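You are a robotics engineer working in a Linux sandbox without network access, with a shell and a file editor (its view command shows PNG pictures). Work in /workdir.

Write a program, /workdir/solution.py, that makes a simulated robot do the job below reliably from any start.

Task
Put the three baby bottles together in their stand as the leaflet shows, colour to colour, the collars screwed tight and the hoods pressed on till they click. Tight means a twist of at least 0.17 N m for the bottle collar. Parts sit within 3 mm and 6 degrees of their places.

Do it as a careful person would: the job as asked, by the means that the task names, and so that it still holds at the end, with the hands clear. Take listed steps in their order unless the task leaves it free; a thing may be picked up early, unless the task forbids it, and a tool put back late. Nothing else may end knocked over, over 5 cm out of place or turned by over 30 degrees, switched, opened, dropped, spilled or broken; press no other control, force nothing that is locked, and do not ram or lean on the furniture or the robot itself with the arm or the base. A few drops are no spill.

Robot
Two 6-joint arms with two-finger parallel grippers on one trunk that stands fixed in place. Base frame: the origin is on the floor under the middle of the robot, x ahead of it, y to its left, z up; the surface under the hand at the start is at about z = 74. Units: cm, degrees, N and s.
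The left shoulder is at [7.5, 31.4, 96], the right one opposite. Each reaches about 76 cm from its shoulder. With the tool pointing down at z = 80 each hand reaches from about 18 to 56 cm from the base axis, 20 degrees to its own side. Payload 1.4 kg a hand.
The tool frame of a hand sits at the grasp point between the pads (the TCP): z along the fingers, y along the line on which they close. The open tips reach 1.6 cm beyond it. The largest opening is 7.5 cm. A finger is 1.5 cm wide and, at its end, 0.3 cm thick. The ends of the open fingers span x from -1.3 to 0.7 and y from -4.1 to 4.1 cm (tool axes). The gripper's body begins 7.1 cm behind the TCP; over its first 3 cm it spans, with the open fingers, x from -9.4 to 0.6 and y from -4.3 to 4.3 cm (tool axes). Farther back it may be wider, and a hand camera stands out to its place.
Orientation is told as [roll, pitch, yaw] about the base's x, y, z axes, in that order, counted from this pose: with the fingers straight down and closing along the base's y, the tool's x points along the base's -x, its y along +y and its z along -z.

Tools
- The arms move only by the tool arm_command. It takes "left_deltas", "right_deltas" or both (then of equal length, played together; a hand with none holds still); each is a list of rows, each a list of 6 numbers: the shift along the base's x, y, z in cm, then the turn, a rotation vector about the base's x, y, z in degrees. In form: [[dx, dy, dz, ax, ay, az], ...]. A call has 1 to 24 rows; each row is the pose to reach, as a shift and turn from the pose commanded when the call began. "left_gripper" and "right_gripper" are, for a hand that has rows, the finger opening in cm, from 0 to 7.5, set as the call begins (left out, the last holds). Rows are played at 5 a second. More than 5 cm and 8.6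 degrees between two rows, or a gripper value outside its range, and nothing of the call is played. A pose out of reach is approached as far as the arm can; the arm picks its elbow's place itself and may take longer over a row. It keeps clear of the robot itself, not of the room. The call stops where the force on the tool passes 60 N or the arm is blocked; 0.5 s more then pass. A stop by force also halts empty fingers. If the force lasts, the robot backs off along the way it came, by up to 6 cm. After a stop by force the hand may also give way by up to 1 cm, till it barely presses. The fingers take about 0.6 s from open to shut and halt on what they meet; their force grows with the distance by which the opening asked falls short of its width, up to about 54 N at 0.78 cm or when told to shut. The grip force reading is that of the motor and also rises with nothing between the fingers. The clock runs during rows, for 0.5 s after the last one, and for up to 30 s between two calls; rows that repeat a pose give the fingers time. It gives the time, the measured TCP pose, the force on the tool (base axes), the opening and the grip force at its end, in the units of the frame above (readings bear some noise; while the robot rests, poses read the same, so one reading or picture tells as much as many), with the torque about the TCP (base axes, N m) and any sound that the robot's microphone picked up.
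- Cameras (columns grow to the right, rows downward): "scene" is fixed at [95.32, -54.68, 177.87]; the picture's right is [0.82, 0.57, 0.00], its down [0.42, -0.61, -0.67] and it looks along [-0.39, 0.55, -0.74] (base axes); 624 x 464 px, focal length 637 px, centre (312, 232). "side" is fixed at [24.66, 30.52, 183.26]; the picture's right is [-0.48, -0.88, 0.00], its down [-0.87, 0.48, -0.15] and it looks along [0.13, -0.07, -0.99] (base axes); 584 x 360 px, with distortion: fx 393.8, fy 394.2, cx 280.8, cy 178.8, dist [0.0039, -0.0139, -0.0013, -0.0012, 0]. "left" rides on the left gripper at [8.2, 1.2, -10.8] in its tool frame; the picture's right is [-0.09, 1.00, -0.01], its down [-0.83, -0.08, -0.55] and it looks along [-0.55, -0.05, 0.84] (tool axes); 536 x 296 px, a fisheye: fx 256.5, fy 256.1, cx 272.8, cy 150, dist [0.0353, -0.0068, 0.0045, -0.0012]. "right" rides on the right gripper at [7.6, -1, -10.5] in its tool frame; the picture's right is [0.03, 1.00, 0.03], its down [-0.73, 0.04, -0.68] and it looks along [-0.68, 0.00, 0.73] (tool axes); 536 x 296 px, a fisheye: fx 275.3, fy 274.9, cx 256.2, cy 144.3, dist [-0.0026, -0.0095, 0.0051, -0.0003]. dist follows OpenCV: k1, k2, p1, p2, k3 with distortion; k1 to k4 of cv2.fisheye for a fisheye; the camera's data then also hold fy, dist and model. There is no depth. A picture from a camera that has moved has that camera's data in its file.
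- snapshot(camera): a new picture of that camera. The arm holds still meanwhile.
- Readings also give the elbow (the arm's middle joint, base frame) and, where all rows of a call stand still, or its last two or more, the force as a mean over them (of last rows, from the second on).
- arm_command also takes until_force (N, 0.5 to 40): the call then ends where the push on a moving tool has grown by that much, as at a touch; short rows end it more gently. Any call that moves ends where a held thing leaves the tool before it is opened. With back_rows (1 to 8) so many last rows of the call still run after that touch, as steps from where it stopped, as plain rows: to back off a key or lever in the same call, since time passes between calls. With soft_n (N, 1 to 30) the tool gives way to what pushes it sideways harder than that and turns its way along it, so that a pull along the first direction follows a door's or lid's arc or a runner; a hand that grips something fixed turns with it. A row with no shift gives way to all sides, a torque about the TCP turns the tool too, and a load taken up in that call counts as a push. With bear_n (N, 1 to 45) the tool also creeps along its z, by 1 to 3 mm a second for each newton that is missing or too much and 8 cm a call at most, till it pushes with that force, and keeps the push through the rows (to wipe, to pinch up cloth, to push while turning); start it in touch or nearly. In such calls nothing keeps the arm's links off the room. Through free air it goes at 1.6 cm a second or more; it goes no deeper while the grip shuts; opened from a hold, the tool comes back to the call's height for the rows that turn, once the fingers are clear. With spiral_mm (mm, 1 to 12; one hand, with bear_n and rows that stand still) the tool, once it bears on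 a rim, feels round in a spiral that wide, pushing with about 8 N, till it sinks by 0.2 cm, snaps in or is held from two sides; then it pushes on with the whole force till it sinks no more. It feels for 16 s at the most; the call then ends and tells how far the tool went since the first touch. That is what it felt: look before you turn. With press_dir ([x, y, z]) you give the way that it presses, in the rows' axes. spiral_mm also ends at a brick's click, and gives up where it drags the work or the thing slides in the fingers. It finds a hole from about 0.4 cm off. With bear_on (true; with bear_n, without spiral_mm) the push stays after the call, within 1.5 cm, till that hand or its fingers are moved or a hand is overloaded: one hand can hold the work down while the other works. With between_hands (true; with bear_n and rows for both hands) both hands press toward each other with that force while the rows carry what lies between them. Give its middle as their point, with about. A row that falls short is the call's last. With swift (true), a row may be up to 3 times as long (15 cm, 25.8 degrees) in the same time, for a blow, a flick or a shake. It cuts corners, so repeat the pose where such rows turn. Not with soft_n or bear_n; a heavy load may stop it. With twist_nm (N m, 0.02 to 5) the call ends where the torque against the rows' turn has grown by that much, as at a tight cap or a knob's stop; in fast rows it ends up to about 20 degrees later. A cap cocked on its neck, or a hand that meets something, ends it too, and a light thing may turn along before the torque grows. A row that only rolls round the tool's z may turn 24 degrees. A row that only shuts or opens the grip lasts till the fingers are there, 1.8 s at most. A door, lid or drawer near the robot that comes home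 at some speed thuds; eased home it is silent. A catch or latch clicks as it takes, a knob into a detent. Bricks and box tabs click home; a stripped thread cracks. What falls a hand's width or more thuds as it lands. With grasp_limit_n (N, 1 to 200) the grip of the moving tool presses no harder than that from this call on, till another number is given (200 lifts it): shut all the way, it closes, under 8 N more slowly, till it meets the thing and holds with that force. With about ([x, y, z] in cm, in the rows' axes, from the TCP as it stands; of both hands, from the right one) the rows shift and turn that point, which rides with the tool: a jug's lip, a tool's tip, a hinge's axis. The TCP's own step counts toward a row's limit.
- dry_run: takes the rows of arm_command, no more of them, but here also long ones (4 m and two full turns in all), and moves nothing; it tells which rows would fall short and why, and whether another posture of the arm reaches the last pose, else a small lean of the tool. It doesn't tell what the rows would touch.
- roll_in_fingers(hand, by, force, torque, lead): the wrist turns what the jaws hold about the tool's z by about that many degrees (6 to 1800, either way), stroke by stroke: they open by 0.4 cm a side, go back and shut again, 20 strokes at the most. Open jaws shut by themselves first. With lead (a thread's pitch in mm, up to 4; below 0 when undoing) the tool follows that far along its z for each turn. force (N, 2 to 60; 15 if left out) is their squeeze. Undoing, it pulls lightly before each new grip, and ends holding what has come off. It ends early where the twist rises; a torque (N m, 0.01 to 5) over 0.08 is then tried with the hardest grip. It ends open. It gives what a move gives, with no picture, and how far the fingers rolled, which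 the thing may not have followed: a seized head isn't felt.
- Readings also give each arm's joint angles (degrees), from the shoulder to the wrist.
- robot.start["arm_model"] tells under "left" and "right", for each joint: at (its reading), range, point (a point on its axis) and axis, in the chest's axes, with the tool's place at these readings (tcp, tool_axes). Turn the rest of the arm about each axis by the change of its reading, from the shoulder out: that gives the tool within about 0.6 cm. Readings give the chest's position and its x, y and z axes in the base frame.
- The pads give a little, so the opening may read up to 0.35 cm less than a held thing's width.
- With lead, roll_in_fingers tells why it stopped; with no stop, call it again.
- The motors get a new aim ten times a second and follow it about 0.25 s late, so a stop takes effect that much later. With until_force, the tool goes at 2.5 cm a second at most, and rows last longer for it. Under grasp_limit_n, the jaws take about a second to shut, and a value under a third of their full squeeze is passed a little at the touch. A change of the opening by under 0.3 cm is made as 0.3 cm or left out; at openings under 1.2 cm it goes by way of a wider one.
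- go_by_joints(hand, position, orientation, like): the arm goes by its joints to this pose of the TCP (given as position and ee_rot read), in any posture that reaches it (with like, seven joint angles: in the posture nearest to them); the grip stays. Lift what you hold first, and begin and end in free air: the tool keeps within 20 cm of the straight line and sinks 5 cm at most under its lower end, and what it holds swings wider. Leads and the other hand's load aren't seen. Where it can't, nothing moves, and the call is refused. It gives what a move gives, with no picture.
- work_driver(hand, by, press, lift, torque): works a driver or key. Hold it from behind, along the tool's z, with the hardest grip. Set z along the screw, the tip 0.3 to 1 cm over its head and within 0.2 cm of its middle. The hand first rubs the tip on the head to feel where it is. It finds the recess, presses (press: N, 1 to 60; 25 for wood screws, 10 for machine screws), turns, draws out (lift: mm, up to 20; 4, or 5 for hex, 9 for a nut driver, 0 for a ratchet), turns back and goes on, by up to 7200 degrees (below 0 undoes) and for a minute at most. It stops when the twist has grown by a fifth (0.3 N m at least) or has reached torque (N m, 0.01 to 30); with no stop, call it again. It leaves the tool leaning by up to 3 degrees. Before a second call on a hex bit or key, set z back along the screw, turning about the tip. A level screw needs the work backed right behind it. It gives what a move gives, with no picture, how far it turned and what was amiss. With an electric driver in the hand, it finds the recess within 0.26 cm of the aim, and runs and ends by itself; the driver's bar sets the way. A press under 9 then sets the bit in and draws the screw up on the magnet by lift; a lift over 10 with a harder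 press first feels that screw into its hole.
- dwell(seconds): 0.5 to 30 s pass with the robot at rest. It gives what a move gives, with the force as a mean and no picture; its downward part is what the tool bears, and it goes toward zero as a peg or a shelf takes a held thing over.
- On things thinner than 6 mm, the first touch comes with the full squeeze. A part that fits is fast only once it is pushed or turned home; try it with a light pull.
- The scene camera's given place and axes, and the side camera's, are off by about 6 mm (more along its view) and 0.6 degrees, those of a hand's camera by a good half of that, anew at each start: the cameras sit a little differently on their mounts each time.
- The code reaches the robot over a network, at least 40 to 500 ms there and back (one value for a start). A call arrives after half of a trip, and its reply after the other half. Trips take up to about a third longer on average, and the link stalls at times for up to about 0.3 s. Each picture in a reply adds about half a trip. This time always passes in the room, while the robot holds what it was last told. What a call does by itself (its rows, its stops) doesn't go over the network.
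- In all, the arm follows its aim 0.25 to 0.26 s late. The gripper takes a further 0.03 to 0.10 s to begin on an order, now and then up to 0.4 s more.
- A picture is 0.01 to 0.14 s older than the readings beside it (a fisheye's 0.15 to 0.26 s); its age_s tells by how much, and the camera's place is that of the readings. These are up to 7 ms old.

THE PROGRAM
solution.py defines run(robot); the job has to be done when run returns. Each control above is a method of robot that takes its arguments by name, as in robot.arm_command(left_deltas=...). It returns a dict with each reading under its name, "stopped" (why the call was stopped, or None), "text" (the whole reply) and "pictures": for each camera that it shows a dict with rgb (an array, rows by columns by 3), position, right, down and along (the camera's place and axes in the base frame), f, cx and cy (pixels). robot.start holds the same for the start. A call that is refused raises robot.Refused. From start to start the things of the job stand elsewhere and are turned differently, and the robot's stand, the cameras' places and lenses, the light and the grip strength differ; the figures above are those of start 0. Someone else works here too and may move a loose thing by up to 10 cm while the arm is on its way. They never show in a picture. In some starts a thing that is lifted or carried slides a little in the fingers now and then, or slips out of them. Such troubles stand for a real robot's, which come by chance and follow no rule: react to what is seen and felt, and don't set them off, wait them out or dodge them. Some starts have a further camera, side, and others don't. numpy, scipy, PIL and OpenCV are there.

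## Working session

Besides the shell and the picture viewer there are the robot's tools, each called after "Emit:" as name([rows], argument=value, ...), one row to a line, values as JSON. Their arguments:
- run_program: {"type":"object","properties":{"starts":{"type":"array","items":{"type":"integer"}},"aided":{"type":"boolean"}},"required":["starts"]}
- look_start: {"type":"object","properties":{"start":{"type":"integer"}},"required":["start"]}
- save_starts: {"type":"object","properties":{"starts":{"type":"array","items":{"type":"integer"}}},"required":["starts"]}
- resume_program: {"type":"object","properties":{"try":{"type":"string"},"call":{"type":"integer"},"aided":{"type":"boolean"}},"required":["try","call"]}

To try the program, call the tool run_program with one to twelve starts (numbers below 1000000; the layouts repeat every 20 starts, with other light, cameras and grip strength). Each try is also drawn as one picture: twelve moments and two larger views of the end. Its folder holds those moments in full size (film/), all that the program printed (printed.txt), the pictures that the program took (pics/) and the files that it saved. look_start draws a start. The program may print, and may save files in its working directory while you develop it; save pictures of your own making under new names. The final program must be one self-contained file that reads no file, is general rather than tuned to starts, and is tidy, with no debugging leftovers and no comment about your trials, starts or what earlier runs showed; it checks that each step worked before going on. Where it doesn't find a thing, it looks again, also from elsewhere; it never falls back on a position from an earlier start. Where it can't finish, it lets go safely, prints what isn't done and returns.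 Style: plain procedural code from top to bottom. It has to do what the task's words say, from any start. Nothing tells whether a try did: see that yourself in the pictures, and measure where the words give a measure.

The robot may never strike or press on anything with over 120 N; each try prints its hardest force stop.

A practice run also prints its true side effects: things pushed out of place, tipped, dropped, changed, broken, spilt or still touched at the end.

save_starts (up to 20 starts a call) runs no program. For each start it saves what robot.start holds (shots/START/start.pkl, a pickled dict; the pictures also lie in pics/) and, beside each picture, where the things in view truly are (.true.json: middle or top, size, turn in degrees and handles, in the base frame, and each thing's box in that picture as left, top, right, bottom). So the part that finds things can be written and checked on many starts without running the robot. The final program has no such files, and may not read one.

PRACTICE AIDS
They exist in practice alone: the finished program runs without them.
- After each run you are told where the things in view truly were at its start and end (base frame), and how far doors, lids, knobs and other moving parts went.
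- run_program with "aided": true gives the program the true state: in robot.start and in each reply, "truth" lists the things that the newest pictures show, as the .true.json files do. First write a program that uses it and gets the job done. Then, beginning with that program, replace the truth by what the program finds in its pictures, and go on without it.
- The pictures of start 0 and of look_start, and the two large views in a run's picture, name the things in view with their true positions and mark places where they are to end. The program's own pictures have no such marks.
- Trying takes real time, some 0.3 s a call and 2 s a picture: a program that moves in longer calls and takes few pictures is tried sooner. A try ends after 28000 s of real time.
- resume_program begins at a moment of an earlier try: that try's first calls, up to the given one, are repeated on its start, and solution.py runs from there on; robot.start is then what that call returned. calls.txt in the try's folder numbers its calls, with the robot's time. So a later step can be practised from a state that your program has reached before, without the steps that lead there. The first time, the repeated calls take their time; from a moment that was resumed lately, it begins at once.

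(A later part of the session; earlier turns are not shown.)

```bash
cd /workdir && cat src/e_find.py src/f_plan.py
```

```text
# ================================================================ searching pictures

def colour_at(shot, points):
    """The number in COLOURS of the colour along each row of points in the camera's frame, or -1."""
    _, a, b = np.median(sample(shot["lab"], project(shot, points)), axis=1).T
    return np.select([(a < -7) & (b > -8) & (b < -1.6 * a), (b > 17) & (np.abs(a) < 0.6 * b),
                      (a > 8) & (b < 1.1 * a)], range(3), -1)


def likeness(shot, points, tangents):
    """How well each row of edge points in the camera's frame lies along the picture's edges."""
    pixels = project(shot, points)
    tx, ty = np.moveaxis(unit(project(shot, points + 0.01 * tangents) - pixels), -1, 0)
    grain, shown = sample(shot["grain"], pixels), in_view(shot, points)
    along = grain[..., 0] * (ty * ty - tx * tx) - grain[..., 1] * 2 * tx * ty
    return (along * shown).sum(1) / np.maximum(shown.sum(1), 0.85 * shown.shape[1])


def sightings(shot, kind):
    """Where a picture seems to show upright things of a kind: the score, colour and ray of each.

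    A round thing looks the same all round a circle about the camera's foot, so the search goes circle by circle.
    """
    if kind in shot:
        return shot[kind]
    place, axes = camera_pose(shot)
    radius, height = PAINT[kind]
    paint = [[radius * np.cos(angle), radius * np.sin(angle), height] for angle in np.linspace(-1, 1, 5)]
    found, spacing = [], (place[2] - REST.get(kind, 0)) / 170
    for away in np.arange(0.5, 300 if kind == "vent" else 230) * spacing:
        eye = np.array([away, 0, 170 * spacing])
        spins = Rotation.from_rotvec(np.linspace(0, 2 * np.pi, int(6 + 6 * away / spacing))[:, None] * UP).as_matrix()
        spots, spins = (place - eye @ spins)[:, :2], spins @ axes
        spins = spins[in_view(shot, (height * UP - eye) @ spins) & np.all((spots > WORK_AREA[0]) & (spots < WORK_AREA[1]), 1)]
        colours = colour_at(shot, (paint - eye) @ spins) if len(spins) and kind != "hole" else np.ones(len(spins), int)
        spins, colours = spins[colours >= 0], colours[colours >= 0]
        if len(spins):
            step = 4 * np.linalg.norm(eye) / shot["f"]
            points, tangents, _ = circle(HOLE_RADIUS, 0, step) if kind == "hole" else round_outline(kind, eye, step)
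            above = points[:, 2] > -0.1
            scores = likeness(shot, (points[above] - eye) @ spins, tangents[above] @ spins)
            found += [(scores[k], COLOURS[colours[k]], -eye @ spins[k]) for k in np.flatnonzero(scores > LEAST_LIKENESS[kind])]
    shot[kind] = []
    for sighting in sorted(found, key=lambda each: -each[0]):
        if all(np.linalg.norm(sighting[2] - other[2]) > 3 for other in shot[kind]):
            shot[kind].append(sighting)
    return shot[kind]


def unclaimed(shots, kind, colour):
    """The sightings that no known part accounts for: their scores, their spots, and picture and ray of each."""
    scores, spots, sources = [], np.zeros((0, 3)), []
    for shot in shots:
        place, axes = camera_pose(shot)
        known = [origin + thing_axes[:, 2] * PAINT[thing["kind"]][1] for thing, origin, thing_axes in in_sight(shot, THINGS)
                 if thing["kind"] in PAINT and (kind == "hole" or SHADE[thing["colour"]] == SHADE[colour])]
        for score, shade, ray in sightings(shot, kind):
            middle = unit(ray + axes[2] * PAINT[kind][1])
            if shade == SHADE[colour] and all(np.linalg.norm(np.cross(middle, other)) > 2.4 for other in known):
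                spots = np.vstack([spots, place + axes @ ray * (REST.get(kind, 0) - place[2]) / (axes[2] @ ray)])
                scores.append(score)
                sources.append((shot, ray))
    return np.array(scores), spots, sources


def aim_at(shot, thing, ray):
    """Learn from a thing having been sighted along a ray, unless that is too far from what is known."""
    rows, slopes = sensitivity(shot, thing)
    cov = slopes @ BELIEF["cov"][np.ix_(rows, rows)] @ slopes.T
    across = np.c_[np.linalg.svd(ray[None])[2][1:], np.zeros((2, 3))]
    miss = -across[:, :3] @ seen_from(shot, thing)[0]
    pull = np.linalg.solve(across @ cov @ across.T + 0.3 ** 2 * np.eye(2), miss)
    if miss @ pull < 14:
        absorb(rows, slopes, cov @ across.T @ pull, across.T @ across / 0.3 ** 2)


def copy_estimate():
    return copy.deepcopy([BELIEF, *ARM.values(), *THINGS])


def restore_estimate(saved):
    for state, values in zip([BELIEF, *ARM.values(), *THINGS], copy.deepcopy(saved)):
        state.update(values)


def locate(thing, shots):
    """Try a part at the spots where most sightings agree, and put it where most pictures bear it out."""
    scores, spots, sources = unclaimed(shots, thing["kind"], thing["colour"])
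    near = np.linalg.norm(spots[:, None] - spots, axis=2) < 3
    weights = (scores - LEAST_LIKENESS[thing["kind"]]) ** 2
    support = near @ weights + weights
    before = copy_estimate()
    most, chosen = 1, before
    for _ in range(12):
        if not support.any() or most > 4:
            break
        best = support.argmax()
        support[near[best]] = 0
        put_thing(thing, spots[best], np.eye(3), [4, 4, 0.1 if thing["kind"] == "vent" else 0.01, 0.002, 0.002, 0])
        for k in sorted(np.flatnonzero(scores > scores[best] - 0.15), key=lambda k: np.linalg.norm(spots[k] - spots[best])):
            aim_at(sources[k][0], thing, sources[k][1])
        aimed, votes = copy_estimate(), sum(VOTE[observe(shot, thing)] for shot in shots)
        if votes > most:
            most, chosen = votes, aimed
        restore_estimate(before)
    restore_estimate(chosen)


def locate_stand(stand, shots):
    """Put the stand where three holes are sighted in a row."""
    scores, spots, _ = unclaimed(shots, "hole", "tan")
    rows = []
    for first, last in itertools.combinations(spots[scores > 0.65], 2):
        if abs(np.linalg.norm(last - first) - 2 * HOLE_PITCH) < 1.2:
            support = [(np.linalg.norm(spots - hole, axis=1) < 1.2) @ (scores - LEAST_LIKENESS["hole"]) ** 2
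                       for hole in (first, (first + last) / 2, last)]
            rows.append((np.prod(support), *(first + last)[:2] / 2, np.arctan2(*(last - first)[1::-1])))
    if rows and max(rows)[0] > 0.001:
        _, x, y, yaw = max(rows)
        put_thing(stand, [x, y, 0], about(2, yaw), [0.6, 0.6, 0.01, 0.002, 0.002, 0.04])


def read_marks(stand, shots):
    """Tell each hole's colour by how much redder than the wood the marks beside it are."""
    marks = np.array([[0, side * y, z] for side in (-1, 1) for y, z in ((3.6, STAND_SIZE[2]), (STAND_SIZE[1], 1.8))])
    places = np.array([-HOLE_PITCH, 0, HOLE_PITCH])
    redness, count = np.zeros(3), np.zeros(3)
    for shot in shots:
        origin, axes = seen_from(shot, stand)
        eye = -origin @ axes
        facing = marks[(marks[:, 2] > 3) | (eye[1] / marks[:, 1] > 2)]
        mark, wood = ((facing + (places[:, None, None] + aside) * [1, 0, 0]) @ axes.T + origin for aside in (0, 3.3))
        shown = in_view(shot, mark) & in_view(shot, wood)
        change = sample(shot["lab"], project(shot, mark)) - sample(shot["lab"], project(shot, wood))
        redness += (change[..., 1] * shown).sum(1)
        count += shown.sum(1)
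    stand["holes"] = dict(zip(COLOURS, places[np.argsort(redness / np.maximum(count, 1))]))
    stand["shown"] = count.min() > 0


def review(shots):
    """Fit all things to pictures that were taken before. Gives, per thing, how many more bear it out than deny it."""
    votes = np.zeros(len(THINGS))
    for shot in shots:
        arm = ARM[shot["hand"]]
        shot.pop(("jacobian", None), None)
        look(shot["hand"], shot)
        votes += [VOTE[thing["seen"]] for thing in THINGS]
        arm["cal"][DRIFT] = 0
        forget(arm["index"][DRIFT], CALIBRATION_SD[DRIFT])
    return votes


def find_lost(shots):
    """Search these pictures for all things whose place isn't known."""
    lost = lost_things()
    for thing in lost:
        (locate_stand if thing["kind"] == "stand" else locate)(thing, shots)
    for thing, votes in zip(THINGS, review(shots)):
        if votes <= 0 and among(thing, lost):
            thing["shown"] = False
    if the_stand()["shown"] and among(the_stand(), lost):
        read_marks(the_stand(), shots)
    vents = np.array([thing["at"] for thing in THINGS if thing["kind"] == "vent" and thing["shown"]])
    if len(vents) == 3 and "rack" not in BOXES:
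        along = np.linalg.svd(vents - vents.mean(0))[2][0]
        BOXES["rack"] = (vents.mean(0) * [1, 1, 0], about(2, np.arctan2(along[1], along[0])), RACK_SIZE * [-1, -1, 0], RACK_SIZE)


def grip_axes(thing):
    """In the tool frame: the way across a held part between the pads, the jaws' line, and the part's axis."""
    return about(1, grip_pitch(thing))


def find_in_hand(shot, thing):
    """Search for how a held part has slid and turned between the pads. False if it isn't there.

    The camera hardly sees a shift along its view, so a slide along the part's own axis is taken as the likelier one.
    """
    hand = thing["holder"]
    grid = np.array(list(itertools.product(np.arange(-10, 11) / 10, [0], np.arange(-20, 21) / 13)))
    shifts, slides = grid @ grip_axes(thing).T, []
    for angle in np.radians(np.arange(-27, 28, 1.5)):
        spin = about(1, angle)
        turned = {**thing, "at": PAD + spin @ (thing["at"] - PAD), "axes": spin @ thing["axes"]}
        points, tangents, _, _ = visible_edges(shot, turned, *seen_from(shot, turned), [])
        if len(points) > 14:
            some = slice(None, None, 1 + len(points) // 80)
            scores = likeness(shot, points[some] + (shifts @ camera_pose(shot, hand)[1])[:, None], tangents[some])
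            unlikely = np.abs(grid) @ [2.5, 0, 0.6] + 2 * abs(angle)
            scores -= 0.08 * unlikely + 0.06 * (unlikely > 0)
            slides.append((scores.max(), angle, scores.argmax()))
    score, angle, best = max(slides, default=(0, 0, 0))
    if score < LEAST_LIKENESS[thing["kind"]] - 0.05:
        return False
    if angle or grid[best].any():
        for each in held_by(hand):
            each.update(at=PAD + about(1, angle) @ (each["at"] - PAD) + shifts[best], axes=about(1, angle) @ each["axes"])
        size = np.linalg.norm(grid[best]) + abs(angle)
        loosen(held_by(hand), PAD, [0.2 * size, 0.03, 0.08, 0.01, 0.015 + 0.2 * abs(angle), 0.01], grip_axes(thing))
        thing["seen"] = observe(shot, thing)
    return True

# ================================================================ keeping clear

def world_pose(thing):
    """A thing's origin and axes in the table frame, whether or not it is held."""
    if thing["holder"] is None:
        return thing["at"], thing["axes"]
    point, axes = hand_pose(thing["holder"])
    return point + axes @ thing["at"], axes @ thing["axes"]


def held_by(hand):
    return [thing for thing in THINGS if thing["holder"] == hand]


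def among(thing, things):
    return any(thing is other for other in things)


def hand_points(hand, opening):
    """Points all over the fingers, the gripper's body and the camera, in the tool frame."""
    depths = np.array([1.55, 0.8, 0, -0.8, -1.6, -2.6, -3.7, -4.9, -6.15])
    sections = zip(depths, *(np.interp(-depths, -FINGER[:, 0], FINGER[:, k]) for k in (1, 2, 3)))
    fingers = [[x, side * (opening / 2 + y), z] for z, far, *faces in sections
               for x in np.linspace(far, FINGER_BACK, int(3 - 0.6 * far)) for y in faces for side in (-1, 1)]
    body = itertools.product(np.linspace(-9.4, FINGER_BACK, 7), np.linspace(-4.5, 4.5, 7), [-7])
    wrist = itertools.product(np.linspace(-9.4, FINGER_BACK, 5), (-5.5, -2, 2, 5.5), (-9.5, -12))
    camera = ARM[hand]["mount"][0] + list(itertools.product((-4, -1.5, 1.7), (-1.7, 1.7), (-2, 1.2)))
    return np.vstack([fingers, list(body), list(wrist), camera])


def load_points(hand):
    """Points all over what the hand holds, in the tool frame."""
    rings = [thing["at"] + circle(radius, height, 9)[0] @ thing["axes"].T
             for thing in held_by(hand) for radius, bottom, top in SOLID[thing["kind"]]
             for height in np.arange(bottom, top, 2.0)]
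    return np.vstack(rings + [np.zeros((0, 3))])


def hand_boxes(hand):
    """The room that a hand takes up, as boxes."""
    pose, camera = hand_pose(hand), ARM[hand]["mount"][0]
    return [(*pose, camera - 2, camera + 2), (*pose, np.array([-9.4, -6, -22]), np.array([FINGER_BACK, 6, -4])),
            (*pose, np.array([-5, -4.8, -4]), np.array([FINGER_BACK, 4.8, FINGER[0, 0]]))]


def distances(hand, cloud, ignore=(), boxes=()):
    """How far points in the table frame are from the boxes and from the parts that the hand doesn't hold."""
    least = np.full(cloud.shape[:-1], np.inf)
    for origin, axes, low, high in [*BOXES.values(), *((np.zeros(3), np.eye(3), *box) for box in BODY), *boxes]:
        local = (cloud - origin) @ axes
        least = np.minimum(least, np.maximum(low - local, local - high).max(-1))
    for thing in THINGS:
        if thing["shown"] and thing["kind"] in SOLID and thing["holder"] != hand and not among(thing, ignore):
            origin, axes = world_pose(thing)
            x, y, z = np.moveaxis((cloud - origin) @ axes, -1, 0)
            for radius, bottom, top in SOLID[thing["kind"]]:
                least = np.minimum(least, np.max([np.hypot(x, y) - radius, bottom - z, z - top], axis=0))
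    return least


def room(hand, poses, points, ignore=(), boxes=()):
    """For each pose, the least gap around points that ride on the hand.

    The fingertips may come closer to what lies below them than the rest may.
    """
    cloud = np.array([point + points @ axes.T for point, axes in poses])
    cloud[..., 2] += np.clip(points[:, 2] - 0.4, 0, 1.1) * (points[:, 2] <= FINGER[0, 0])
    return np.minimum(distances(hand, cloud, ignore, boxes), cloud[..., 2]).min(1)


def travel(hand, point, axes, opening=None):
    """Go to a pose in free air by the lowest way that keeps clear of everything."""
    arm, start, goal = ARM[hand], hand_pose(hand), (point, axes)
    points = np.vstack([hand_points(hand, max(opening or 0, jaw_width(hand))), load_points(hand)])
    if joints_for(hand, point, axes) is None:
        raise Trouble("the %s hand cannot reach a pose" % hand)
    ways = []
    for swivel_first, pull, height in itertools.product((False, True), (0, 10), (0, 9, 13, 17, 20, 23, 26, 29, 32)):
        up, down = (climb(hand, end, max(0, height - end[0][2]), 3.0, pull) for end in (start, goal))
        up = up[1:] or [arm["q"]]
        across = [np.r_[down[-1][0], up[-1][1:]], down[-1]] if swivel_first else down[-1:]
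        path = up + in_rows(hand, across, 4.0, up[-1]) + down[-2::-1]
        poses = [true_hand(hand, arm["cal"], q, weight_torques(hand, q), 0.0)
                 for q in [arm["q"]] + in_rows(hand, path, 1.5, arm["q"])]
        gaps = room(hand, poses, points, boxes=hand_boxes(OTHER[hand]))
        track = np.array([pose[0][:2] for pose in poses])
        wanted = np.min([gaps[end] - 0.2 + 0.4 * np.linalg.norm(track - track[end], axis=1)
                         for end in (0, -1)], axis=0)
        ways.append(((gaps - np.minimum(wanted, 1.8)).min(), path))
        if ways[-1][0] >= 0:
            break
    spare, path = max(ways, key=lambda way: way[0], default=(-np.inf, None))
    if spare < -1.0:
        raise Trouble("the %s hand has no clear way" % hand)
    follow(hand, path, opening)


def high_pose(hand, swivel, reach, pitch, twist, height=23):
    point = SHOULDER[hand] * [1, 1, 0] + about(2, np.radians(swivel)) @ [reach, 0, height]
    return point, tool_axes(*np.radians([swivel + twist, pitch]))


def park(hand):
    """Take a hand out of the other one's way."""
    point, axes = high_pose(hand, *PARK[hand])
    if np.linalg.norm(hand_pose(hand)[0] - point) > 4:
        travel(hand, point, axes)


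# ================================================================ choosing poses

def swing(start, end):
    """The smallest rotation that takes one direction to another."""
    normal = np.cross(start, end)
    return turn(unit(normal) * np.arctan2(np.linalg.norm(normal), start @ end))


def hand_yaw(hand):
    axes = hand_pose(hand)[1]
    return np.arctan2(-axes[0, 1], axes[1, 1])


def grasp_pose(thing, yaw, pitch):
    """The hand's pose that has the fingertips at their height on a part."""
    axes, along = tool_axes(yaw, pitch), thing["axes"][:, 2]
    corners = np.array([[x, 0, FINGER[0, 0]] for x in (FINGER[0, 1], FINGER_BACK)])
    drop = -((corners - PAD) @ axes.T @ along).min()
    height = DEEP_GRIP if thing["kind"] == "collar" and rides(thing) else GRIP[thing["kind"]][0]
    return thing["at"] + (height + drop) * along - axes @ PAD, axes


def grip_of(thing, pose):
    """How a thing that stands free would sit in a hand at this pose."""
    return {"kind": thing["kind"], "at": (thing["at"] - pose[0]) @ pose[1], "axes": pose[1].T @ thing["axes"]}


def grip_pitch(grip):
    """The hand's pitch that has the held part upright."""
    return np.arctan2(-grip["axes"][0, 2], -grip["axes"][2, 2])


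def carry_pose(grip, at, yaw):
    """The hand's pose that has the held part upright at this place."""
    axes = tool_axes(yaw, grip_pitch(grip))
    axes = swing(axes @ grip["axes"][:, 2], UP) @ axes
    return at - axes @ grip["at"], axes


def pose_cost(hand, pose, lift, points, ignore):
    """How awkward it is to work at a pose and rise from it; infinite if it can't be done."""
    ends = [pose, (pose[0] + lift * UP, pose[1])]
    joints = [joints_for(hand, *end, 0.1) for end in ends]
    if any(q is None for q in joints):
        return np.inf
    gap = room(hand, ends, points, ignore).min()
    if gap < 0.3:
        return np.inf
    stretch = max(0, np.radians(55) - min(q[2] for q in joints))
    return abs(joints[0][4]) + abs(joints[0][5]) + 30 * stretch ** 2 + 4 * max(0, 1.3 - gap)


def yaw_costs(hand, grip, at, lift, ignore=()):
    """The hand's yaws around a place, and the cost of having the held part there at each."""
    yaws = bearing(hand, at) + np.radians(np.arange(-105, 106, 15))
    points = hand_points(hand, GRIP[grip["kind"]][2])
    return yaws, np.array([pose_cost(hand, carry_pose(grip, at, yaw), lift, points, ignore) for yaw in yaws])


def widest_sweep(yaws, costs):
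    """The ends of the longest unbroken run of easy yaws."""
    runs = [[yaw for yaw, _ in run] for easy, run in
            itertools.groupby(zip(yaws, costs), lambda pair: pair[1] < min(costs.min() + 1.3, 99)) if easy]
    best = max(runs, key=len, default=[0])
    return best[0], best[-1]


def tried(yaws, earlier):
    """A cost on the yaws that lie near those of earlier attempts."""
    return sum(np.exp(-((yaws - yaw) / 0.35) ** 2) for yaw in earlier)


def grasps(hand, thing, most_pitch):
    """The ways to take a thing: for each pitch the cost, the best yaw and that pitch."""
    points = hand_points(hand, GRIP[thing["kind"]][2])
    yaws = bearing(hand, thing["at"]) + np.radians(np.arange(-105, 106, 15))
    stacked = [other for other in THINGS if np.linalg.norm((other["at"] - thing["at"])[:2]) < 1.5]
    found = []
    for pitch in np.radians(np.arange(-10, most_pitch + 1, 4)):
        costs = np.array([pose_cost(hand, grasp_pose(thing, yaw, pitch), lift_height(thing), points, stacked)
                          for yaw in yaws]) + tried(yaws, thing["grasp_yaws"])
        if costs.min() < np.inf:
            found.append((costs.min() + 5 * abs(pitch - np.radians(10)) + 3 * (pitch < 0.1), yaws[costs.argmin()], pitch))
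    return found


def easy_to_take(hands, thing, most_pitch):
    """Whether one of the hands can still take a thing once the bottles are in the stand."""
    BOXES["bottles"] = (*BOXES["stand"][:2], np.array([-11, -2.6, 0]), np.array([11, 2.6, 18]))
    easy = any(grasps(hand, thing, most_pitch) for hand in hands)
    del BOXES["bottles"]
    return easy


def lift_height(thing):
    """How far the hand goes straight down to take a thing, and straight up with it."""
    return {"bottle": 6.5, "vent": 9.8, "teat": 4.5, "collar": 3.5, "hood": 5.0}[thing["kind"]]
```

```bash
cd /workdir && cat src/g_work.py
```

```text
# ================================================================ taking and setting down

def name(thing):
    return "the %s %s" % (thing["colour"], thing["kind"])


def the_stand():
    return next(thing for thing in THINGS if thing["kind"] == "stand")


def placed_parts():
    return [thing for stack in STACKS.values() for thing in stack]


def loose_parts():
    return [thing for thing in THINGS if thing["kind"] != "stand" and not among(thing, placed_parts())]


def rides(thing):
    """Whether a part is on a bottle, and so goes wherever that goes."""
    return thing["kind"] != "bottle" and among(thing, placed_parts())


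def lost_things():
    return [thing for thing in THINGS if not thing["shown"] and not rides(thing)]


def seat(colour, kind):
    """Where a part belongs: over the hole of that colour, in line with the parts already there."""
    stand = the_stand()
    hole = stand["at"] + stand["axes"][:, 0] * stand["holes"][colour]
    below = [thing for thing in STACKS[colour] if not thing["holder"] and kind not in ("bottle", thing["kind"])]
    tops = [thing["at"] + thing["axes"][:, 2] * (SEAT["vent"] - SEAT[thing["kind"]]) for thing in below]
    centre = hole if not tops else np.mean(tops[1:], axis=0) if kind == "collar" else tops[-1]
    return np.r_[centre[:2], SEAT[kind]]


def over_seat(thing):
    return world_pose(thing)[0][2] - SEAT[thing["kind"]]


def restack(colour):
    """Take the parts of a hole to stand upright in it again, wherever its play has left them."""
    stack, hole = STACKS[colour], seat(colour, "bottle")
    for thing in stack:
        raised_by = max(0, 0.42 - thing.get("turned", THREAD) * THREAD_LEAD)
        put_thing(thing, np.r_[hole[:2], SEAT[thing["kind"]] + raised_by], np.eye(3),
                  [0.05, 0.05, 0.12 if raised_by else 0.05, 0.008, 0.008, 0])
    loosen(stack, hole, [0.13, 0.13, 0.02, 0.006, 0.006, 0])
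    jostle(0.05)


def jostle(amount):
    """Allow for the stand having been pushed by about this much, with all that is in it."""
    things = [the_stand()] + [thing for thing in placed_parts() if not thing["holder"]]
    loosen(things, the_stand()["at"], [amount, amount, 0, 0, 0, 0.06 * amount])


def note_grip(hand, thing):
    """From now on a part rides with the hand, whose jaws have centred it."""
    grip = grip_of(thing, hand_pose(hand))
    along = grip["axes"][:, 2]
    put_thing(thing, grip["at"] * [1, 0, 1], swing(along, unit(along * [1, 0, 1])) @ grip["axes"],
              [0.1, 0.08, 0.1, 0.012, 0.02, 0.012], hand)
    thing.update(usual=0.75, width=0)


def take_hold(hand, thing, yaw, pitch):
    """From close by: put the open jaws around a part and shut them on it."""
    _, width, _, force = GRIP[thing["kind"]]
    go(hand, *grasp_pose(thing, yaw, pitch), speed=1.5)
    look(hand)
    if thing["seen"] is False and not thing.get("crooked"):
        raise Trouble("%s is not between the jaws" % name(thing))
    settle(hand, *grasp_pose(thing, yaw, pitch), 0.15)
    set_jaws(hand, 0, force)
    thing["crooked"] = False
    if not 0.5 * width < jaw_width(hand) < width + 0.4:
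        raise Trouble("the jaws did not shut on %s" % name(thing))
    note_grip(hand, thing)
    if not still_held(hand, thing):
        lose(thing)
        raise Trouble("%s is not in the jaws" % name(thing))


def lose(thing):
    """Note that a part isn't in the hand after all, and where it was last taken to be."""
    thing.update(at=world_pose(thing)[0], axes=np.eye(3), holder=None, shown=False)


def still_held(hand, thing):
    """Look at what the hand holds, and find it anew if it has slid in the fingers."""
    if jaw_width(hand) < EMPTY:
        return False
    if thing["kind"] in SOFT and abs(jaw_width(hand) - thing["width"]) > 0.15:
        thing.update(width=jaw_width(hand), softness=0.05,
                     squash=np.clip((jaw_width(hand) + 0.08) / GRIP[thing["kind"]][1], 0.65, 0.98))
    loosen(held_by(hand), PAD, [0.01, 0.01, 0.03, 0.002, 0.005, 0], grip_axes(thing))
    shot = look(hand)
    if thing["seen"] is None and not thing["match"]:  # something hides it, so only the jaws can tell
        return True
    there = (thing["seen"] and thing["match"] > thing["usual"] - 0.1) or find_in_hand(shot, thing) or thing["seen"]
    thing["usual"] = thing["match"]
    return there


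def leave_crooked(thing, colour):
    """Take a part to lie somehow on its place, from where it has to be picked up again."""
    put_thing(thing, seat(colour, thing["kind"]) + 0.3 * UP, np.eye(3), [0.2, 0.2, 0.2, 0.01, 0.01, 0])
    thing["crooked"] = True


def check_hold(hand, thing):
    """Make sure that a part is still held. If it has slipped out, it is lost, or it lies on the place below."""
    if still_held(hand, thing) or jaw_width(hand) > EMPTY:
        return
    for each in held_by(hand):
        lose(each)
        for colour in [] if rides(each) else COLOURS:
            if np.linalg.norm((each["at"] - seat(colour, "bottle"))[:2]) < 1.3:
                leave_crooked(each, colour)
    raise Trouble("%s has slipped out" % name(thing))


def reach_for(hand, thing, yaw, pitch):
    """Go to a part, see that it and its neighbours are still there, and take hold of it."""
    park(OTHER[hand])
    thing["grasp_yaws"].append(yaw)
    point, axes = grasp_pose(thing, yaw, pitch)
    back = (6.5 if thing["kind"] == "bottle" else 4.5) * unit(UP - axes[:, 2])
    ARM[hand]["open"] = GRIP[thing["kind"]][2]
    travel(hand, point + back, axes, ARM[hand]["open"])
    look(hand)
    for other in [] if thing.get("crooked") else [thing] + loose_parts():
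        if other["seen"] is False and np.linalg.norm(other["at"] - thing["at"]) < 16:
            raise Trouble("%s is not where it was" % name(other))
    point, axes = grasp_pose(thing, yaw, pitch)
    settle(hand, point + back, axes, 0.35)
    take_hold(hand, thing, yaw, pitch)


def pick(hand, thing, yaw, pitch):
    reach_for(hand, thing, yaw, pitch)
    rise(hand, lift_height(thing))
    check_hold(hand, thing)
    thing["grasp_yaws"] = []


def put_down(hand, thing):
    """Stand the held part on a free spot of the table that the left hand reaches with ease."""
    spots = np.array([[x, y, 0.0] for x in range(29, 48, 2) for y in range(-16, 32, 2)])
    free = distances(hand, spots + UP)
    costs = (np.maximum(np.linalg.norm((spots - SHOULDER["left"])[:, :2], axis=1) - 44, 0) / 3
             + np.maximum(7 - free, 0) + np.linalg.norm(spots - world_pose(thing)[0], axis=1) / 30)
    costs += sum(2 * (np.linalg.norm(spots - spot, axis=1) < 3) for spot in thing["spots"])
    choices = []
    for k in [k for k in np.argsort(costs) if free[k] > 3.8][:30]:
        yaws, hand_costs = yaw_costs(hand, thing, spots[k], lift_height(thing))
        choices.append((costs[k] + hand_costs.min(), k, yaws[hand_costs.argmin()]))
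    for cost, k, yaw in sorted(choices):
        if cost < np.inf and easy_to_take(["left"], {**thing, "at": spots[k], "axes": np.eye(3)}, 22):
            break
    else:
        raise Trouble("there is no free spot for %s" % name(thing))
    thing["spots"].append(spots[k])
    travel(hand, *carry_pose(thing, spots[k] + 2.5 * UP, yaw))
    check_hold(hand, thing)
    go(hand, *carry_pose(thing, spots[k], yaw), speed=1.0)
    at = world_pose(thing)[0]
    set_jaws(hand, GRIP[thing["kind"]][2])
    put_thing(thing, at * [1, 1, 0], np.eye(3), [0.2, 0.2, 0.01, 0.002, 0.002, 0])
    rise(hand, lift_height(thing))
    look(hand)


def bring_nearer(thing):
    choices = [(*grasp, hand) for hand in HANDS for grasp in grasps(hand, thing, 54)]
    if not choices:
        raise Trouble("%s is out of reach" % name(thing))
    _, yaw, pitch, hand = min(choices)
    pick(hand, thing, yaw, pitch)
    put_down(hand, thing)


def clear_behind_stand():
    """Bring nearer the small parts that the bottles would be in the way of."""
    for thing in THINGS:
        if thing["shown"] and thing["kind"] in SMALL and not easy_to_take(HANDS, thing, 46):
            bring_nearer(thing)


def seat_yaws(thing, grip, colour):
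    """The left hand's yaws and their costs for putting a part in its place in this grip."""
    return yaw_costs("left", grip, seat(colour, thing["kind"]), WAY_DOWN[thing["kind"]][0], STACKS[colour] + [thing])


def pitch_limit(thing, colour):
    """The most that the hand may lean with a part, in degrees: the usual limit, or more if its place is too far for that."""
    pitches = np.arange(MOST_PITCH[thing["kind"]], 59, 4)
    costs = np.array([seat_yaws(thing, grip_of(thing, grasp_pose(thing, 0, pitch)), colour)[1].min()
                      for pitch in np.radians(pitches)])
    return pitches[np.argmax(costs <= costs.min() + 1)]


def fetch(thing, colour):
    """Get a part into the left hand, in a grip with which it can go to its place."""
    kind = thing["kind"]
    if not thing["shown"]:
        raise Trouble("%s cannot be found" % name(thing))
    if thing["holder"] == "left" and seat_yaws(thing, thing, colour)[1].min() < np.inf:
        return
    if thing["holder"]:
        put_down(thing["holder"], thing)
    if thing.get("crooked") and kind in SMALL:
        bring_nearer(thing)  # on the table it comes upright
    for _ in range(3):
        choices = []
        for cost, yaw, pitch in grasps("left", thing, pitch_limit(thing, colour)):
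            yaws, costs = seat_yaws(thing, grip_of(thing, grasp_pose(thing, yaw, pitch)), colour)
            if kind == "collar":
                cost += 3 * max(0, 1.6 - np.ptp(widest_sweep(yaws, costs)))
            choices.append((cost + costs.min(), yaw, pitch))
        cost, yaw, pitch = min(choices, default=(np.inf, 0, 0))
        if cost < np.inf:
            return pick("left", thing, yaw, pitch)
        bring_nearer(thing)
    raise Trouble("%s cannot be brought within reach" % name(thing))


def check_stand():
    """While the stand is empty it may have been moved. If the last picture didn't show it well, have it looked for once."""
    stand = the_stand()
    stand["doubted"] = not placed_parts() and stand["match"] < 0.7 and not stand.get("doubted")
    if stand["doubted"]:
        stand["shown"] = False
        raise Trouble("the stand does not show where it was")


def seat_pose(thing, colour, height, ahead=0):
    """The left hand's pose that has its part this high over its place, at the yaw chosen last."""
    yaw = thing["seat_yaws"][-1]
    return carry_pose(thing, seat(colour, thing["kind"]) + about(2, yaw) @ [ahead, 0, height], yaw)


def arrive(thing, colour):
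    """Carry the left hand's part to over its place, and see that the place is ready for it."""
    kind, height = thing["kind"], WAY_DOWN[thing["kind"]][0]
    yaws, costs = seat_yaws(thing, thing, colour)
    if costs.min() == np.inf:
        raise Trouble("%s cannot go to its place in this grip" % name(thing))
    yaw = yaws[np.argmin(costs + 0.6 * tried(yaws, thing["seat_yaws"]))]
    thing["seat_yaws"].append(yaw)
    if kind != "bottle":
        restack(colour)
    if kind != "bottle" and grip_pitch(thing) > np.radians(17):  # a flat view tells little of depth, so look from aside too
        aside = yaws[np.argmin(costs - 4 * np.minimum(np.abs(yaws - yaw), 1.1))]
        travel("left", *carry_pose(thing, seat(colour, kind) + height * UP, aside))
        check_hold("left", thing)
    travel("left", *seat_pose(thing, colour, height))
    check_hold("left", thing)
    check_stand()
    if kind == "collar" and not STACKS[colour][-1]["seen"]:
        check_seated(STACKS[colour][-1], colour)
        go("left", *seat_pose(thing, colour, height))
    settle("left", *seat_pose(thing, colour, height), 0.25, thing["at"])


def ease_in(thing, colour, rim, ahead):
    """Centre the left hand's part by the camera over a rim, sink it past that by the shoulder alone, and go on down."""
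    _, centred, entered, last = WAY_DOWN[thing["kind"]]
    go("left", *swung_up("left", *seat_pose(thing, colour, rim + 0.3, ahead), 0.6), speed=1.2)
    for count in range(4):
        check_hold("left", thing)
        point, axes = swung_up("left", *seat_pose(thing, colour, rim, ahead), 0.6)
        if count and np.linalg.norm((point + axes @ thing["at"] - world_pose(thing)[0]) * [1, 1, 0.5]) < 0.12:
            break
        settle("left", point, axes, 0.08, thing["at"])
    point, axes = swung_up("left", *seat_pose(thing, colour, rim, ahead), entered - centred)
    try:
        if thing["kind"] == "teat":
            set_jaws("left", ROUND_TEAT)
        settle("left", point, axes, 0.11, thing["at"], SHOULDER_ONLY)
    except Trouble:
        if thing["kind"] != "teat":  # held so lightly, a teat may drop the last few millimetres
            raise
    if rim + entered - centred > last + 0.1:
        trail = 0.12 if thing["kind"] == "bottle" else 0  # on a long way down the elbow trails
        go("left", *seat_pose(thing, colour, last, ahead + trail), speed=0.7)


def went_down(thing, colour):
    """Whether the left hand's part has passed all rims. A collar needs a turn for that, and a hood a light push."""
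    kind = thing["kind"]
    if kind in ("bottle", "vent"):
        check_hold("left", thing)
    elif kind == "collar" and over_seat(thing) < WAY_DOWN[kind][1] - 0.1:
        thing["turned"] = 0
        stroke(thing, colour)
    elif kind == "hood":
        press_till_click((3, 7))
    return over_seat(thing) < STUCK[kind] or (kind == "hood" and LINK["clicked"])


def lower(thing, colour):
    """Bring the left hand's part down in its place. Where it meets a rim, aim a little aside."""
    kind = thing["kind"]
    first, rim = WAY_DOWN[kind][:2]
    arrive(thing, colour)
    for ahead in -ASIDE if kind == "bottle" else ASIDE:
        ease_in(thing, colour, rim, ahead)
        if went_down(thing, colour):
            return
        if kind not in SMALL:
            rim = over_seat(thing)
        jostle(0.1)
    rise("left", first - over_seat(thing))
    raise Trouble("%s does not go down" % name(thing))


def let_go(thing, colour):
    """Open the left hand on a part that is in its place."""
    set_jaws("left", GRIP[thing["kind"]][2])
    if not among(thing, STACKS[colour]):
        STACKS[colour].append(thing)
    restack(colour)
    if thing["kind"] == "bottle":
        jostle(0.2)


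def unseat(thing, colour):
    """Count the top part of a hole as loose again."""
    STACKS[colour].pop()
    DONE.discard((thing["kind"], colour))
    leave_crooked(thing, colour)


def check_seated(thing, colour):
    """Rise from a part that was let go, and see whether it sits as it should; if not, it counts as loose again."""
    top = STACKS[colour][-1]
    for height in (min(lift_height(thing) + 1, 6.5), 1.5, -3):
        rise("left", height)
        loosen([top], top["at"], [0.1, 0.1, 0.05, 0.04, 0.04, 0])
        look("left")
        sits = (top["seen"] and np.abs(top["at"] - seat(colour, top["kind"])).max() < 0.4
                and top["axes"][2, 2] > np.cos(np.radians(7)))
        restack(colour)
        if sits:
            thing["seat_yaws"] = []
            return
    if thing is top:
        unseat(thing, colour)
    raise Trouble("%s does not sit in its place" % name(thing))


# ================================================================ collars and hoods

def collar_sweep(collar, colour):
    """Where the held collar turns on its bottle, and the least and the greatest yaw of the hand there."""
    at = np.r_[seat(colour, "collar")[:2], world_pose(collar)[0][2]]
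    return (at, *widest_sweep(*yaw_costs("left", collar, at, 0, STACKS[colour])))


def wind_back(thing, at, high):
    """The left arm's joints as it turns counterclockwise, up to this yaw, about its part at this place."""
    path = [joints_for("left", *carry_pose(thing, at, yaw)) for yaw in np.arange(hand_yaw("left"), high, np.radians(7))]
    return [q for q in path if q is not None]


def stroke(collar, colour):
    """Turn the held collar clockwise as far as the hand can, bearing down on it."""
    at, low, _ = collar_sweep(collar, colour)
    path = [joints_for("left", *carry_pose(collar, at, yaw)) for yaw in np.arange(hand_yaw("left"), low, -np.radians(6))]
    path = list(itertools.takewhile(lambda q: q is not None, path))
    play_aims("left", in_rows("left", [bearing_down("left", q, 8) for q in path], 2.0))
    press("left", 0)
    collar["turned"] += 6 * len(path)


def take_collar(collar, colour):
    """Take hold of a collar that is on its bottle, with the hand wound back for a stroke."""
    restack(colour)
    loosen(STACKS[colour], seat(colour, "bottle"), [0.1, 0.1, 0.5, 0.03, 0.03, 0])
    _, _, pitch = min(grasps("left", collar, pitch_limit(collar, colour)), default=(0, 0, 0.5))
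    grip = grip_of(collar, grasp_pose(collar, 0, pitch))
    reach_for("left", collar, widest_sweep(*seat_yaws(collar, grip, colour))[1], pitch)


def screw_down(collar, colour):
    """Run the held collar down its thread, stroke by stroke, till the bottle turns with it."""
    for _ in range(18):
        if collar["turned"] > THREAD:
            return
        (at, _, high), pitch = collar_sweep(collar, colour), grip_pitch(collar)
        back = wind_back(collar, at, high)
        let_go(collar, colour)
        follow("left", back)
        take_hold("left", collar, high, pitch)
        stroke(collar, colour)
    raise Trouble("%s does not take its thread" % name(collar))


def brace_pose(foot, back):
    """The right hand's level pose, so far back from having its jaws deep around a bottle whose foot is here."""
    axes = tool_axes(bearing("right", foot), np.pi / 2)
    return foot + 3.5 * UP + (0.3 - back) * axes[:, 2], axes


def meeting_place(bottle):
    """Where both hands can work on the bottle in the left one: its foot, and the left hand's sweep."""
    points, choices = hand_points("right", 7.5), []
    for foot in map(np.array, itertools.product(range(26, 42, 3), range(6, 34, 4), (10.0, 13.0, 16.0))):
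        cost = sum(pose_cost("right", brace_pose(foot, back), 0, points, held_by("left")) for back in (0, 7))
        if cost < np.inf and distances("left", foot[None])[0] > 5:
            cost += sum(2 * (np.linalg.norm(foot - spot) < 5) for spot in bottle["spots"])
            choices.append((cost + np.linalg.norm(foot - [30, 20, 10]) / 10, len(choices), foot))
    for _, _, foot in sorted(choices):
        low, high = widest_sweep(*yaw_costs("left", bottle, foot, 0))
        if high - low > 1.0:
            bottle["spots"].append(foot)
            return foot, low, high
    raise Trouble("there is no room for both hands at %s" % name(bottle))


def twist(bottle, low):
    """Turn the left hand about the bottle in short steps. True once the twist is that of a tight collar."""
    point, axes = hand_pose("left")
    centre, along = world_pose(bottle)
    angle, most, felt = 0, hand_yaw("left") - low, 0
    while angle < most:
        angle += np.radians(3.5 if felt < 0.25 else 1.2)
        spin = turn(-angle * along[:, 2])
        q = joints_for("left", centre + spin @ (point - centre), spin @ axes)
        if q is None:
            break
        play_aims("left", in_rows("left", [q] * 3, 2.0))
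        felt = wrench("left")[5]
        if felt > TIGHT:
            take_reading(LINK["robot"].dwell(seconds=1.0))
            if wrench("left")[5] > TIGHT - 0.08:
                return True
    return False


def lift_by_collar(collar, colour):
    """Lift a bottle out of its hole by the collar that the left hand holds."""
    stack = STACKS[colour]
    for thing in stack[:3]:
        put_thing(thing, collar["at"] + collar["axes"][:, 2] * (SEAT[thing["kind"]] - SEAT["collar"]),
                  collar["axes"], [0.03, 0.03, 0.05, 0.003, 0.003, 0.003], "left")
    loosen(stack, PAD, [0.03, 0.03, 0.03, 0.02, 0.02, 0.02])
    DONE.discard(("bottle", colour))
    rise("left", WAY_DOWN["bottle"][0])
    check_hold("left", collar)
    if not still_held("left", stack[0]):
        stack.pop()
        restack(colour)
        DONE.add(("bottle", colour))
        DONE.discard(("collar", colour))
        raise Trouble("%s has not taken its thread" % name(collar))


def tighten(collar, colour):
    """The bottle spins in its hole, so the right hand holds it in the air against the left one's twist."""
    bottle = STACKS[colour][0]
    foot, low, high = meeting_place(bottle)
    travel("left", *carry_pose(bottle, foot, 0.7 * low + 0.3 * high))
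    check_hold("left", bottle)
    travel("right", *brace_pose(foot, 7), 7.5)
    try:
        follow("left", wind_back(bottle, foot, high))
        check_hold("left", bottle)
        go("left", *carry_pose(bottle, foot, high), within=0.2, lever=bottle["at"])
        settle("right", *brace_pose(world_pose(bottle)[0], 7), 0.2)
        go("right", *brace_pose(world_pose(bottle)[0], 0), speed=1.5, within=0.15)
        for _ in range(7):
            set_jaws("right", 0, 35)
            if not 3.9 < jaw_width("right") < 5.4:
                raise Trouble("the right hand did not shut on %s" % name(bottle))
            tight = twist(bottle, low)
            press("left", 0)
            if tight:
                DONE.add(("collar", colour))
                return
            set_jaws("right", 7.5)
            follow("left", wind_back(bottle, foot, high))
        raise Trouble("%s did not come tight" % name(collar))
    finally:
        set_jaws("right", 7.5)
        go("right", *brace_pose(foot, 7), speed=2.0)
        park("right")


def press_till_click(forces):
    """Press with one force after another, till there is a click or the hand finds nothing to press on."""
    lowest = hand_pose("left")[0][2] - 1.5
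    for force in forces:
        if not LINK["clicked"] and hand_pose("left")[0][2] > lowest - 0.03 * force:
            press("left", force)
    press("left", 0)


def press_home(hood, colour):
    """Press on the hood's top with the fingertips, harder and harder, till it clicks."""
    top, tip, points = hood["at"] + PROFILE["hood"][-1, 1] * UP, np.array([0.5, 0, FINGER[0, 0]]), hand_points("left", 2.0)
    poses = [(top - axes @ tip, axes) for axes in
             (tool_axes(bearing("left", top), pitch) for pitch in np.radians(np.arange(10, 50, 4)))]
    costs = [pose_cost("left", pose, 2, points, STACKS[colour]) + k / 3 for k, pose in enumerate(poses)]
    point, axes = poses[np.argmin(costs)]
    travel("left", point + 1.2 * UP, axes)
    set_jaws("left", 2.0)
    go("left", point + 0.3 * UP, axes, within=0.12)
    press_till_click((4, 8, 13, 18, 24, 30, 36, 42, 48, 54))
    go("left", point + 2 * UP, axes, speed=1.0)
    set_jaws("left", GRIP["hood"][2])
    restack(colour)
    if not LINK["clicked"]:
        check_seated(hood, colour)
        raise Trouble("%s did not click" % name(hood))
```

```bash
cd /workdir && cat src/h_job.py; cat dev/final.sh dev/mk.sh
```

```text
# ================================================================ the job

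def survey():
    """Pictures of the table from the high poses of both hands, swung a little differently each time."""
    aside = (0, 7, -7, 3, -3, 10, -10)[LINK["surveys"] % 7]
    LINK["surveys"] += 1
    shots = []
    for hand in HANDS:
        park(OTHER[hand])
        for swivel, *rest in SURVEY[hand]:
            pose = high_pose(hand, swivel + aside, *rest)
            if joints_for(hand, *pose) is not None:
                travel(hand, *pose, None if held_by(hand) else 7.5)
                shots.append(take_shot(hand))
    return shots


def find_all():
    """Look over the table till the place of every thing is known, three times at the most."""
    if not placed_parts():
        the_stand()["shown"] = False
    for _ in range(3):
        shots = survey()
        for thing, votes in zip(THINGS, review(shots)):
            if votes <= 0 and among(thing, loose_parts()) and not thing["holder"]:
                thing["shown"] = False
        find_lost(shots)
        if not lost_things():
            return
    if not the_stand()["shown"]:
        raise Trouble("the stand cannot be found")


def next_part(kind, colour):
    """The part of that kind for a bottle; of the teats, which are all alike, the one at hand or the nearest."""
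    fitting = [thing for thing in STACKS[colour] + loose_parts() if thing["kind"] == kind and thing["colour"] in (colour, "tan")]
    return min(fitting, key=lambda thing: (not among(thing, STACKS[colour]), not thing["holder"], not thing.get("crooked"),
                                           np.linalg.norm(thing["at"] - SHOULDER["left"])))


def fit_collar(collar, colour):
    if among(collar, STACKS[colour]):
        if not collar["holder"]:
            take_collar(collar, colour)
        stroke(collar, colour)
    else:
        fetch(collar, colour)
        lower(collar, colour)
        STACKS[colour].append(collar)
    screw_down(collar, colour)
    lift_by_collar(collar, colour)
    tighten(collar, colour)


def fit_hood(hood, colour):
    """Set a hood on lightly, since it would tilt between the pads under a hard push, and then press it home."""
    if not among(hood, STACKS[colour]):
        fetch(hood, colour)
        lower(hood, colour)
        let_go(hood, colour)
        if LINK["clicked"]:
            rise("left", lift_height(hood))
        else:
            check_seated(hood, colour)
    if not LINK["clicked"]:
        press_home(hood, colour)


def fit_loosely(thing, colour):
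    """Set a bottle, a vent or a teat in its place. One that was let go there but not seen to sit well is set anew."""
    stack = STACKS[colour]
    if among(thing, stack) and thing["shown"] and not thing["holder"]:
        if thing is stack[-1]:
            unseat(thing, colour)
        elif np.linalg.norm(thing["at"] - seat(colour, "bottle")) < 3:
            thing["crooked"] = False
            take_collar(stack[-1], colour)
            lift_by_collar(stack[-1], colour)
    fetch(thing, colour)
    lower(thing, colour)
    let_go(thing, colour)
    check_seated(thing, colour)


def fit_part(kind, colour):
    """Do one of the leaflet's steps for one bottle, from wherever an earlier go at it has left off."""
    thing = next_part(kind, colour)
    if kind == "collar":
        fit_collar(thing, colour)
    elif kind == "hood":
        fit_hood(thing, colour)
    else:
        fit_loosely(thing, colour)
    DONE.add((kind, colour))
    LINK["clicked"] = False


def free_hand(hand):
    """See what a hand holds; if it is empty, get it open and up."""
    point, axes = hand_pose(hand)
    if held_by(hand):
        check_hold(hand, held_by(hand)[0])
    elif point[2] < 21:
        set_jaws(hand, ARM[hand]["open"])
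        if axes[2, 2] < -0.4:
            rise(hand, 22 - point[2])
        park(hand)


def steps_left():
    return [(kind, colour) for kind in SEAT for colour in COLOURS if (kind, colour) not in DONE]


def work():
    """Go on with the job from the present state of things."""
    for hand in HANDS:
        free_hand(hand)
    if not the_stand()["shown"] or not any(thing["holder"] or thing.get("crooked") for thing in THINGS):
        find_all()
    for hand in HANDS:
        if held_by(hand) and not among(next_part(*steps_left()[0]), held_by(hand)):
            put_down(hand, held_by(hand)[0])
    if not placed_parts() and not any(thing["holder"] for thing in THINGS):
        clear_behind_stand()
    while steps_left():
        fit_part(*steps_left()[0])


def withdraw(hand):
    """Set down whatever a hand still holds, and take it clear."""
    for _ in range(4):
        try:
            if steps_left():
                free_hand(hand)
            for thing in held_by(hand)[:1]:
                put_down(hand, next((each for each in held_by(hand) if each["kind"] == "bottle"), thing))
            return park(hand)
        except (Trouble, LINK["robot"].Refused) as trouble:
            print("The %s hand is not clear: %s." % (hand, trouble))


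def run(robot):
    begin(robot)
    for hand in HANDS:
        observe_fingers(take_shot(hand))
    failed = []
    while steps_left() and failed.count(steps_left()[0]) < 9:
        try:
            work()
        except (Trouble, robot.Refused) as trouble:
            print("Trying again: %s." % trouble)
            failed += steps_left()[:1]
    for hand in HANDS:
        withdraw(hand)
    for kind, colour in steps_left():
        print("Not done: the %s of the %s bottle." % (kind, colour))
#!/bin/bash
cd /workdir; python3 - <<'P'
import glob,ast
s='\n\n\n'.join(open(f).read().strip('\n') for f in sorted(glob.glob('src/[a-y]_*.py')))+'\n'
ast.parse(s); open('solution.py','w').write(s); print(len(s.split('\n')),'lines; longest',max(map(len,s.split('\n'))))
P
#!/bin/bash
cd /workdir; cat src/[a-y]_*.py dev/hooks.py "$@" > solution.py; python3 -c "import ast;ast.parse(open('solution.py').read())"
```

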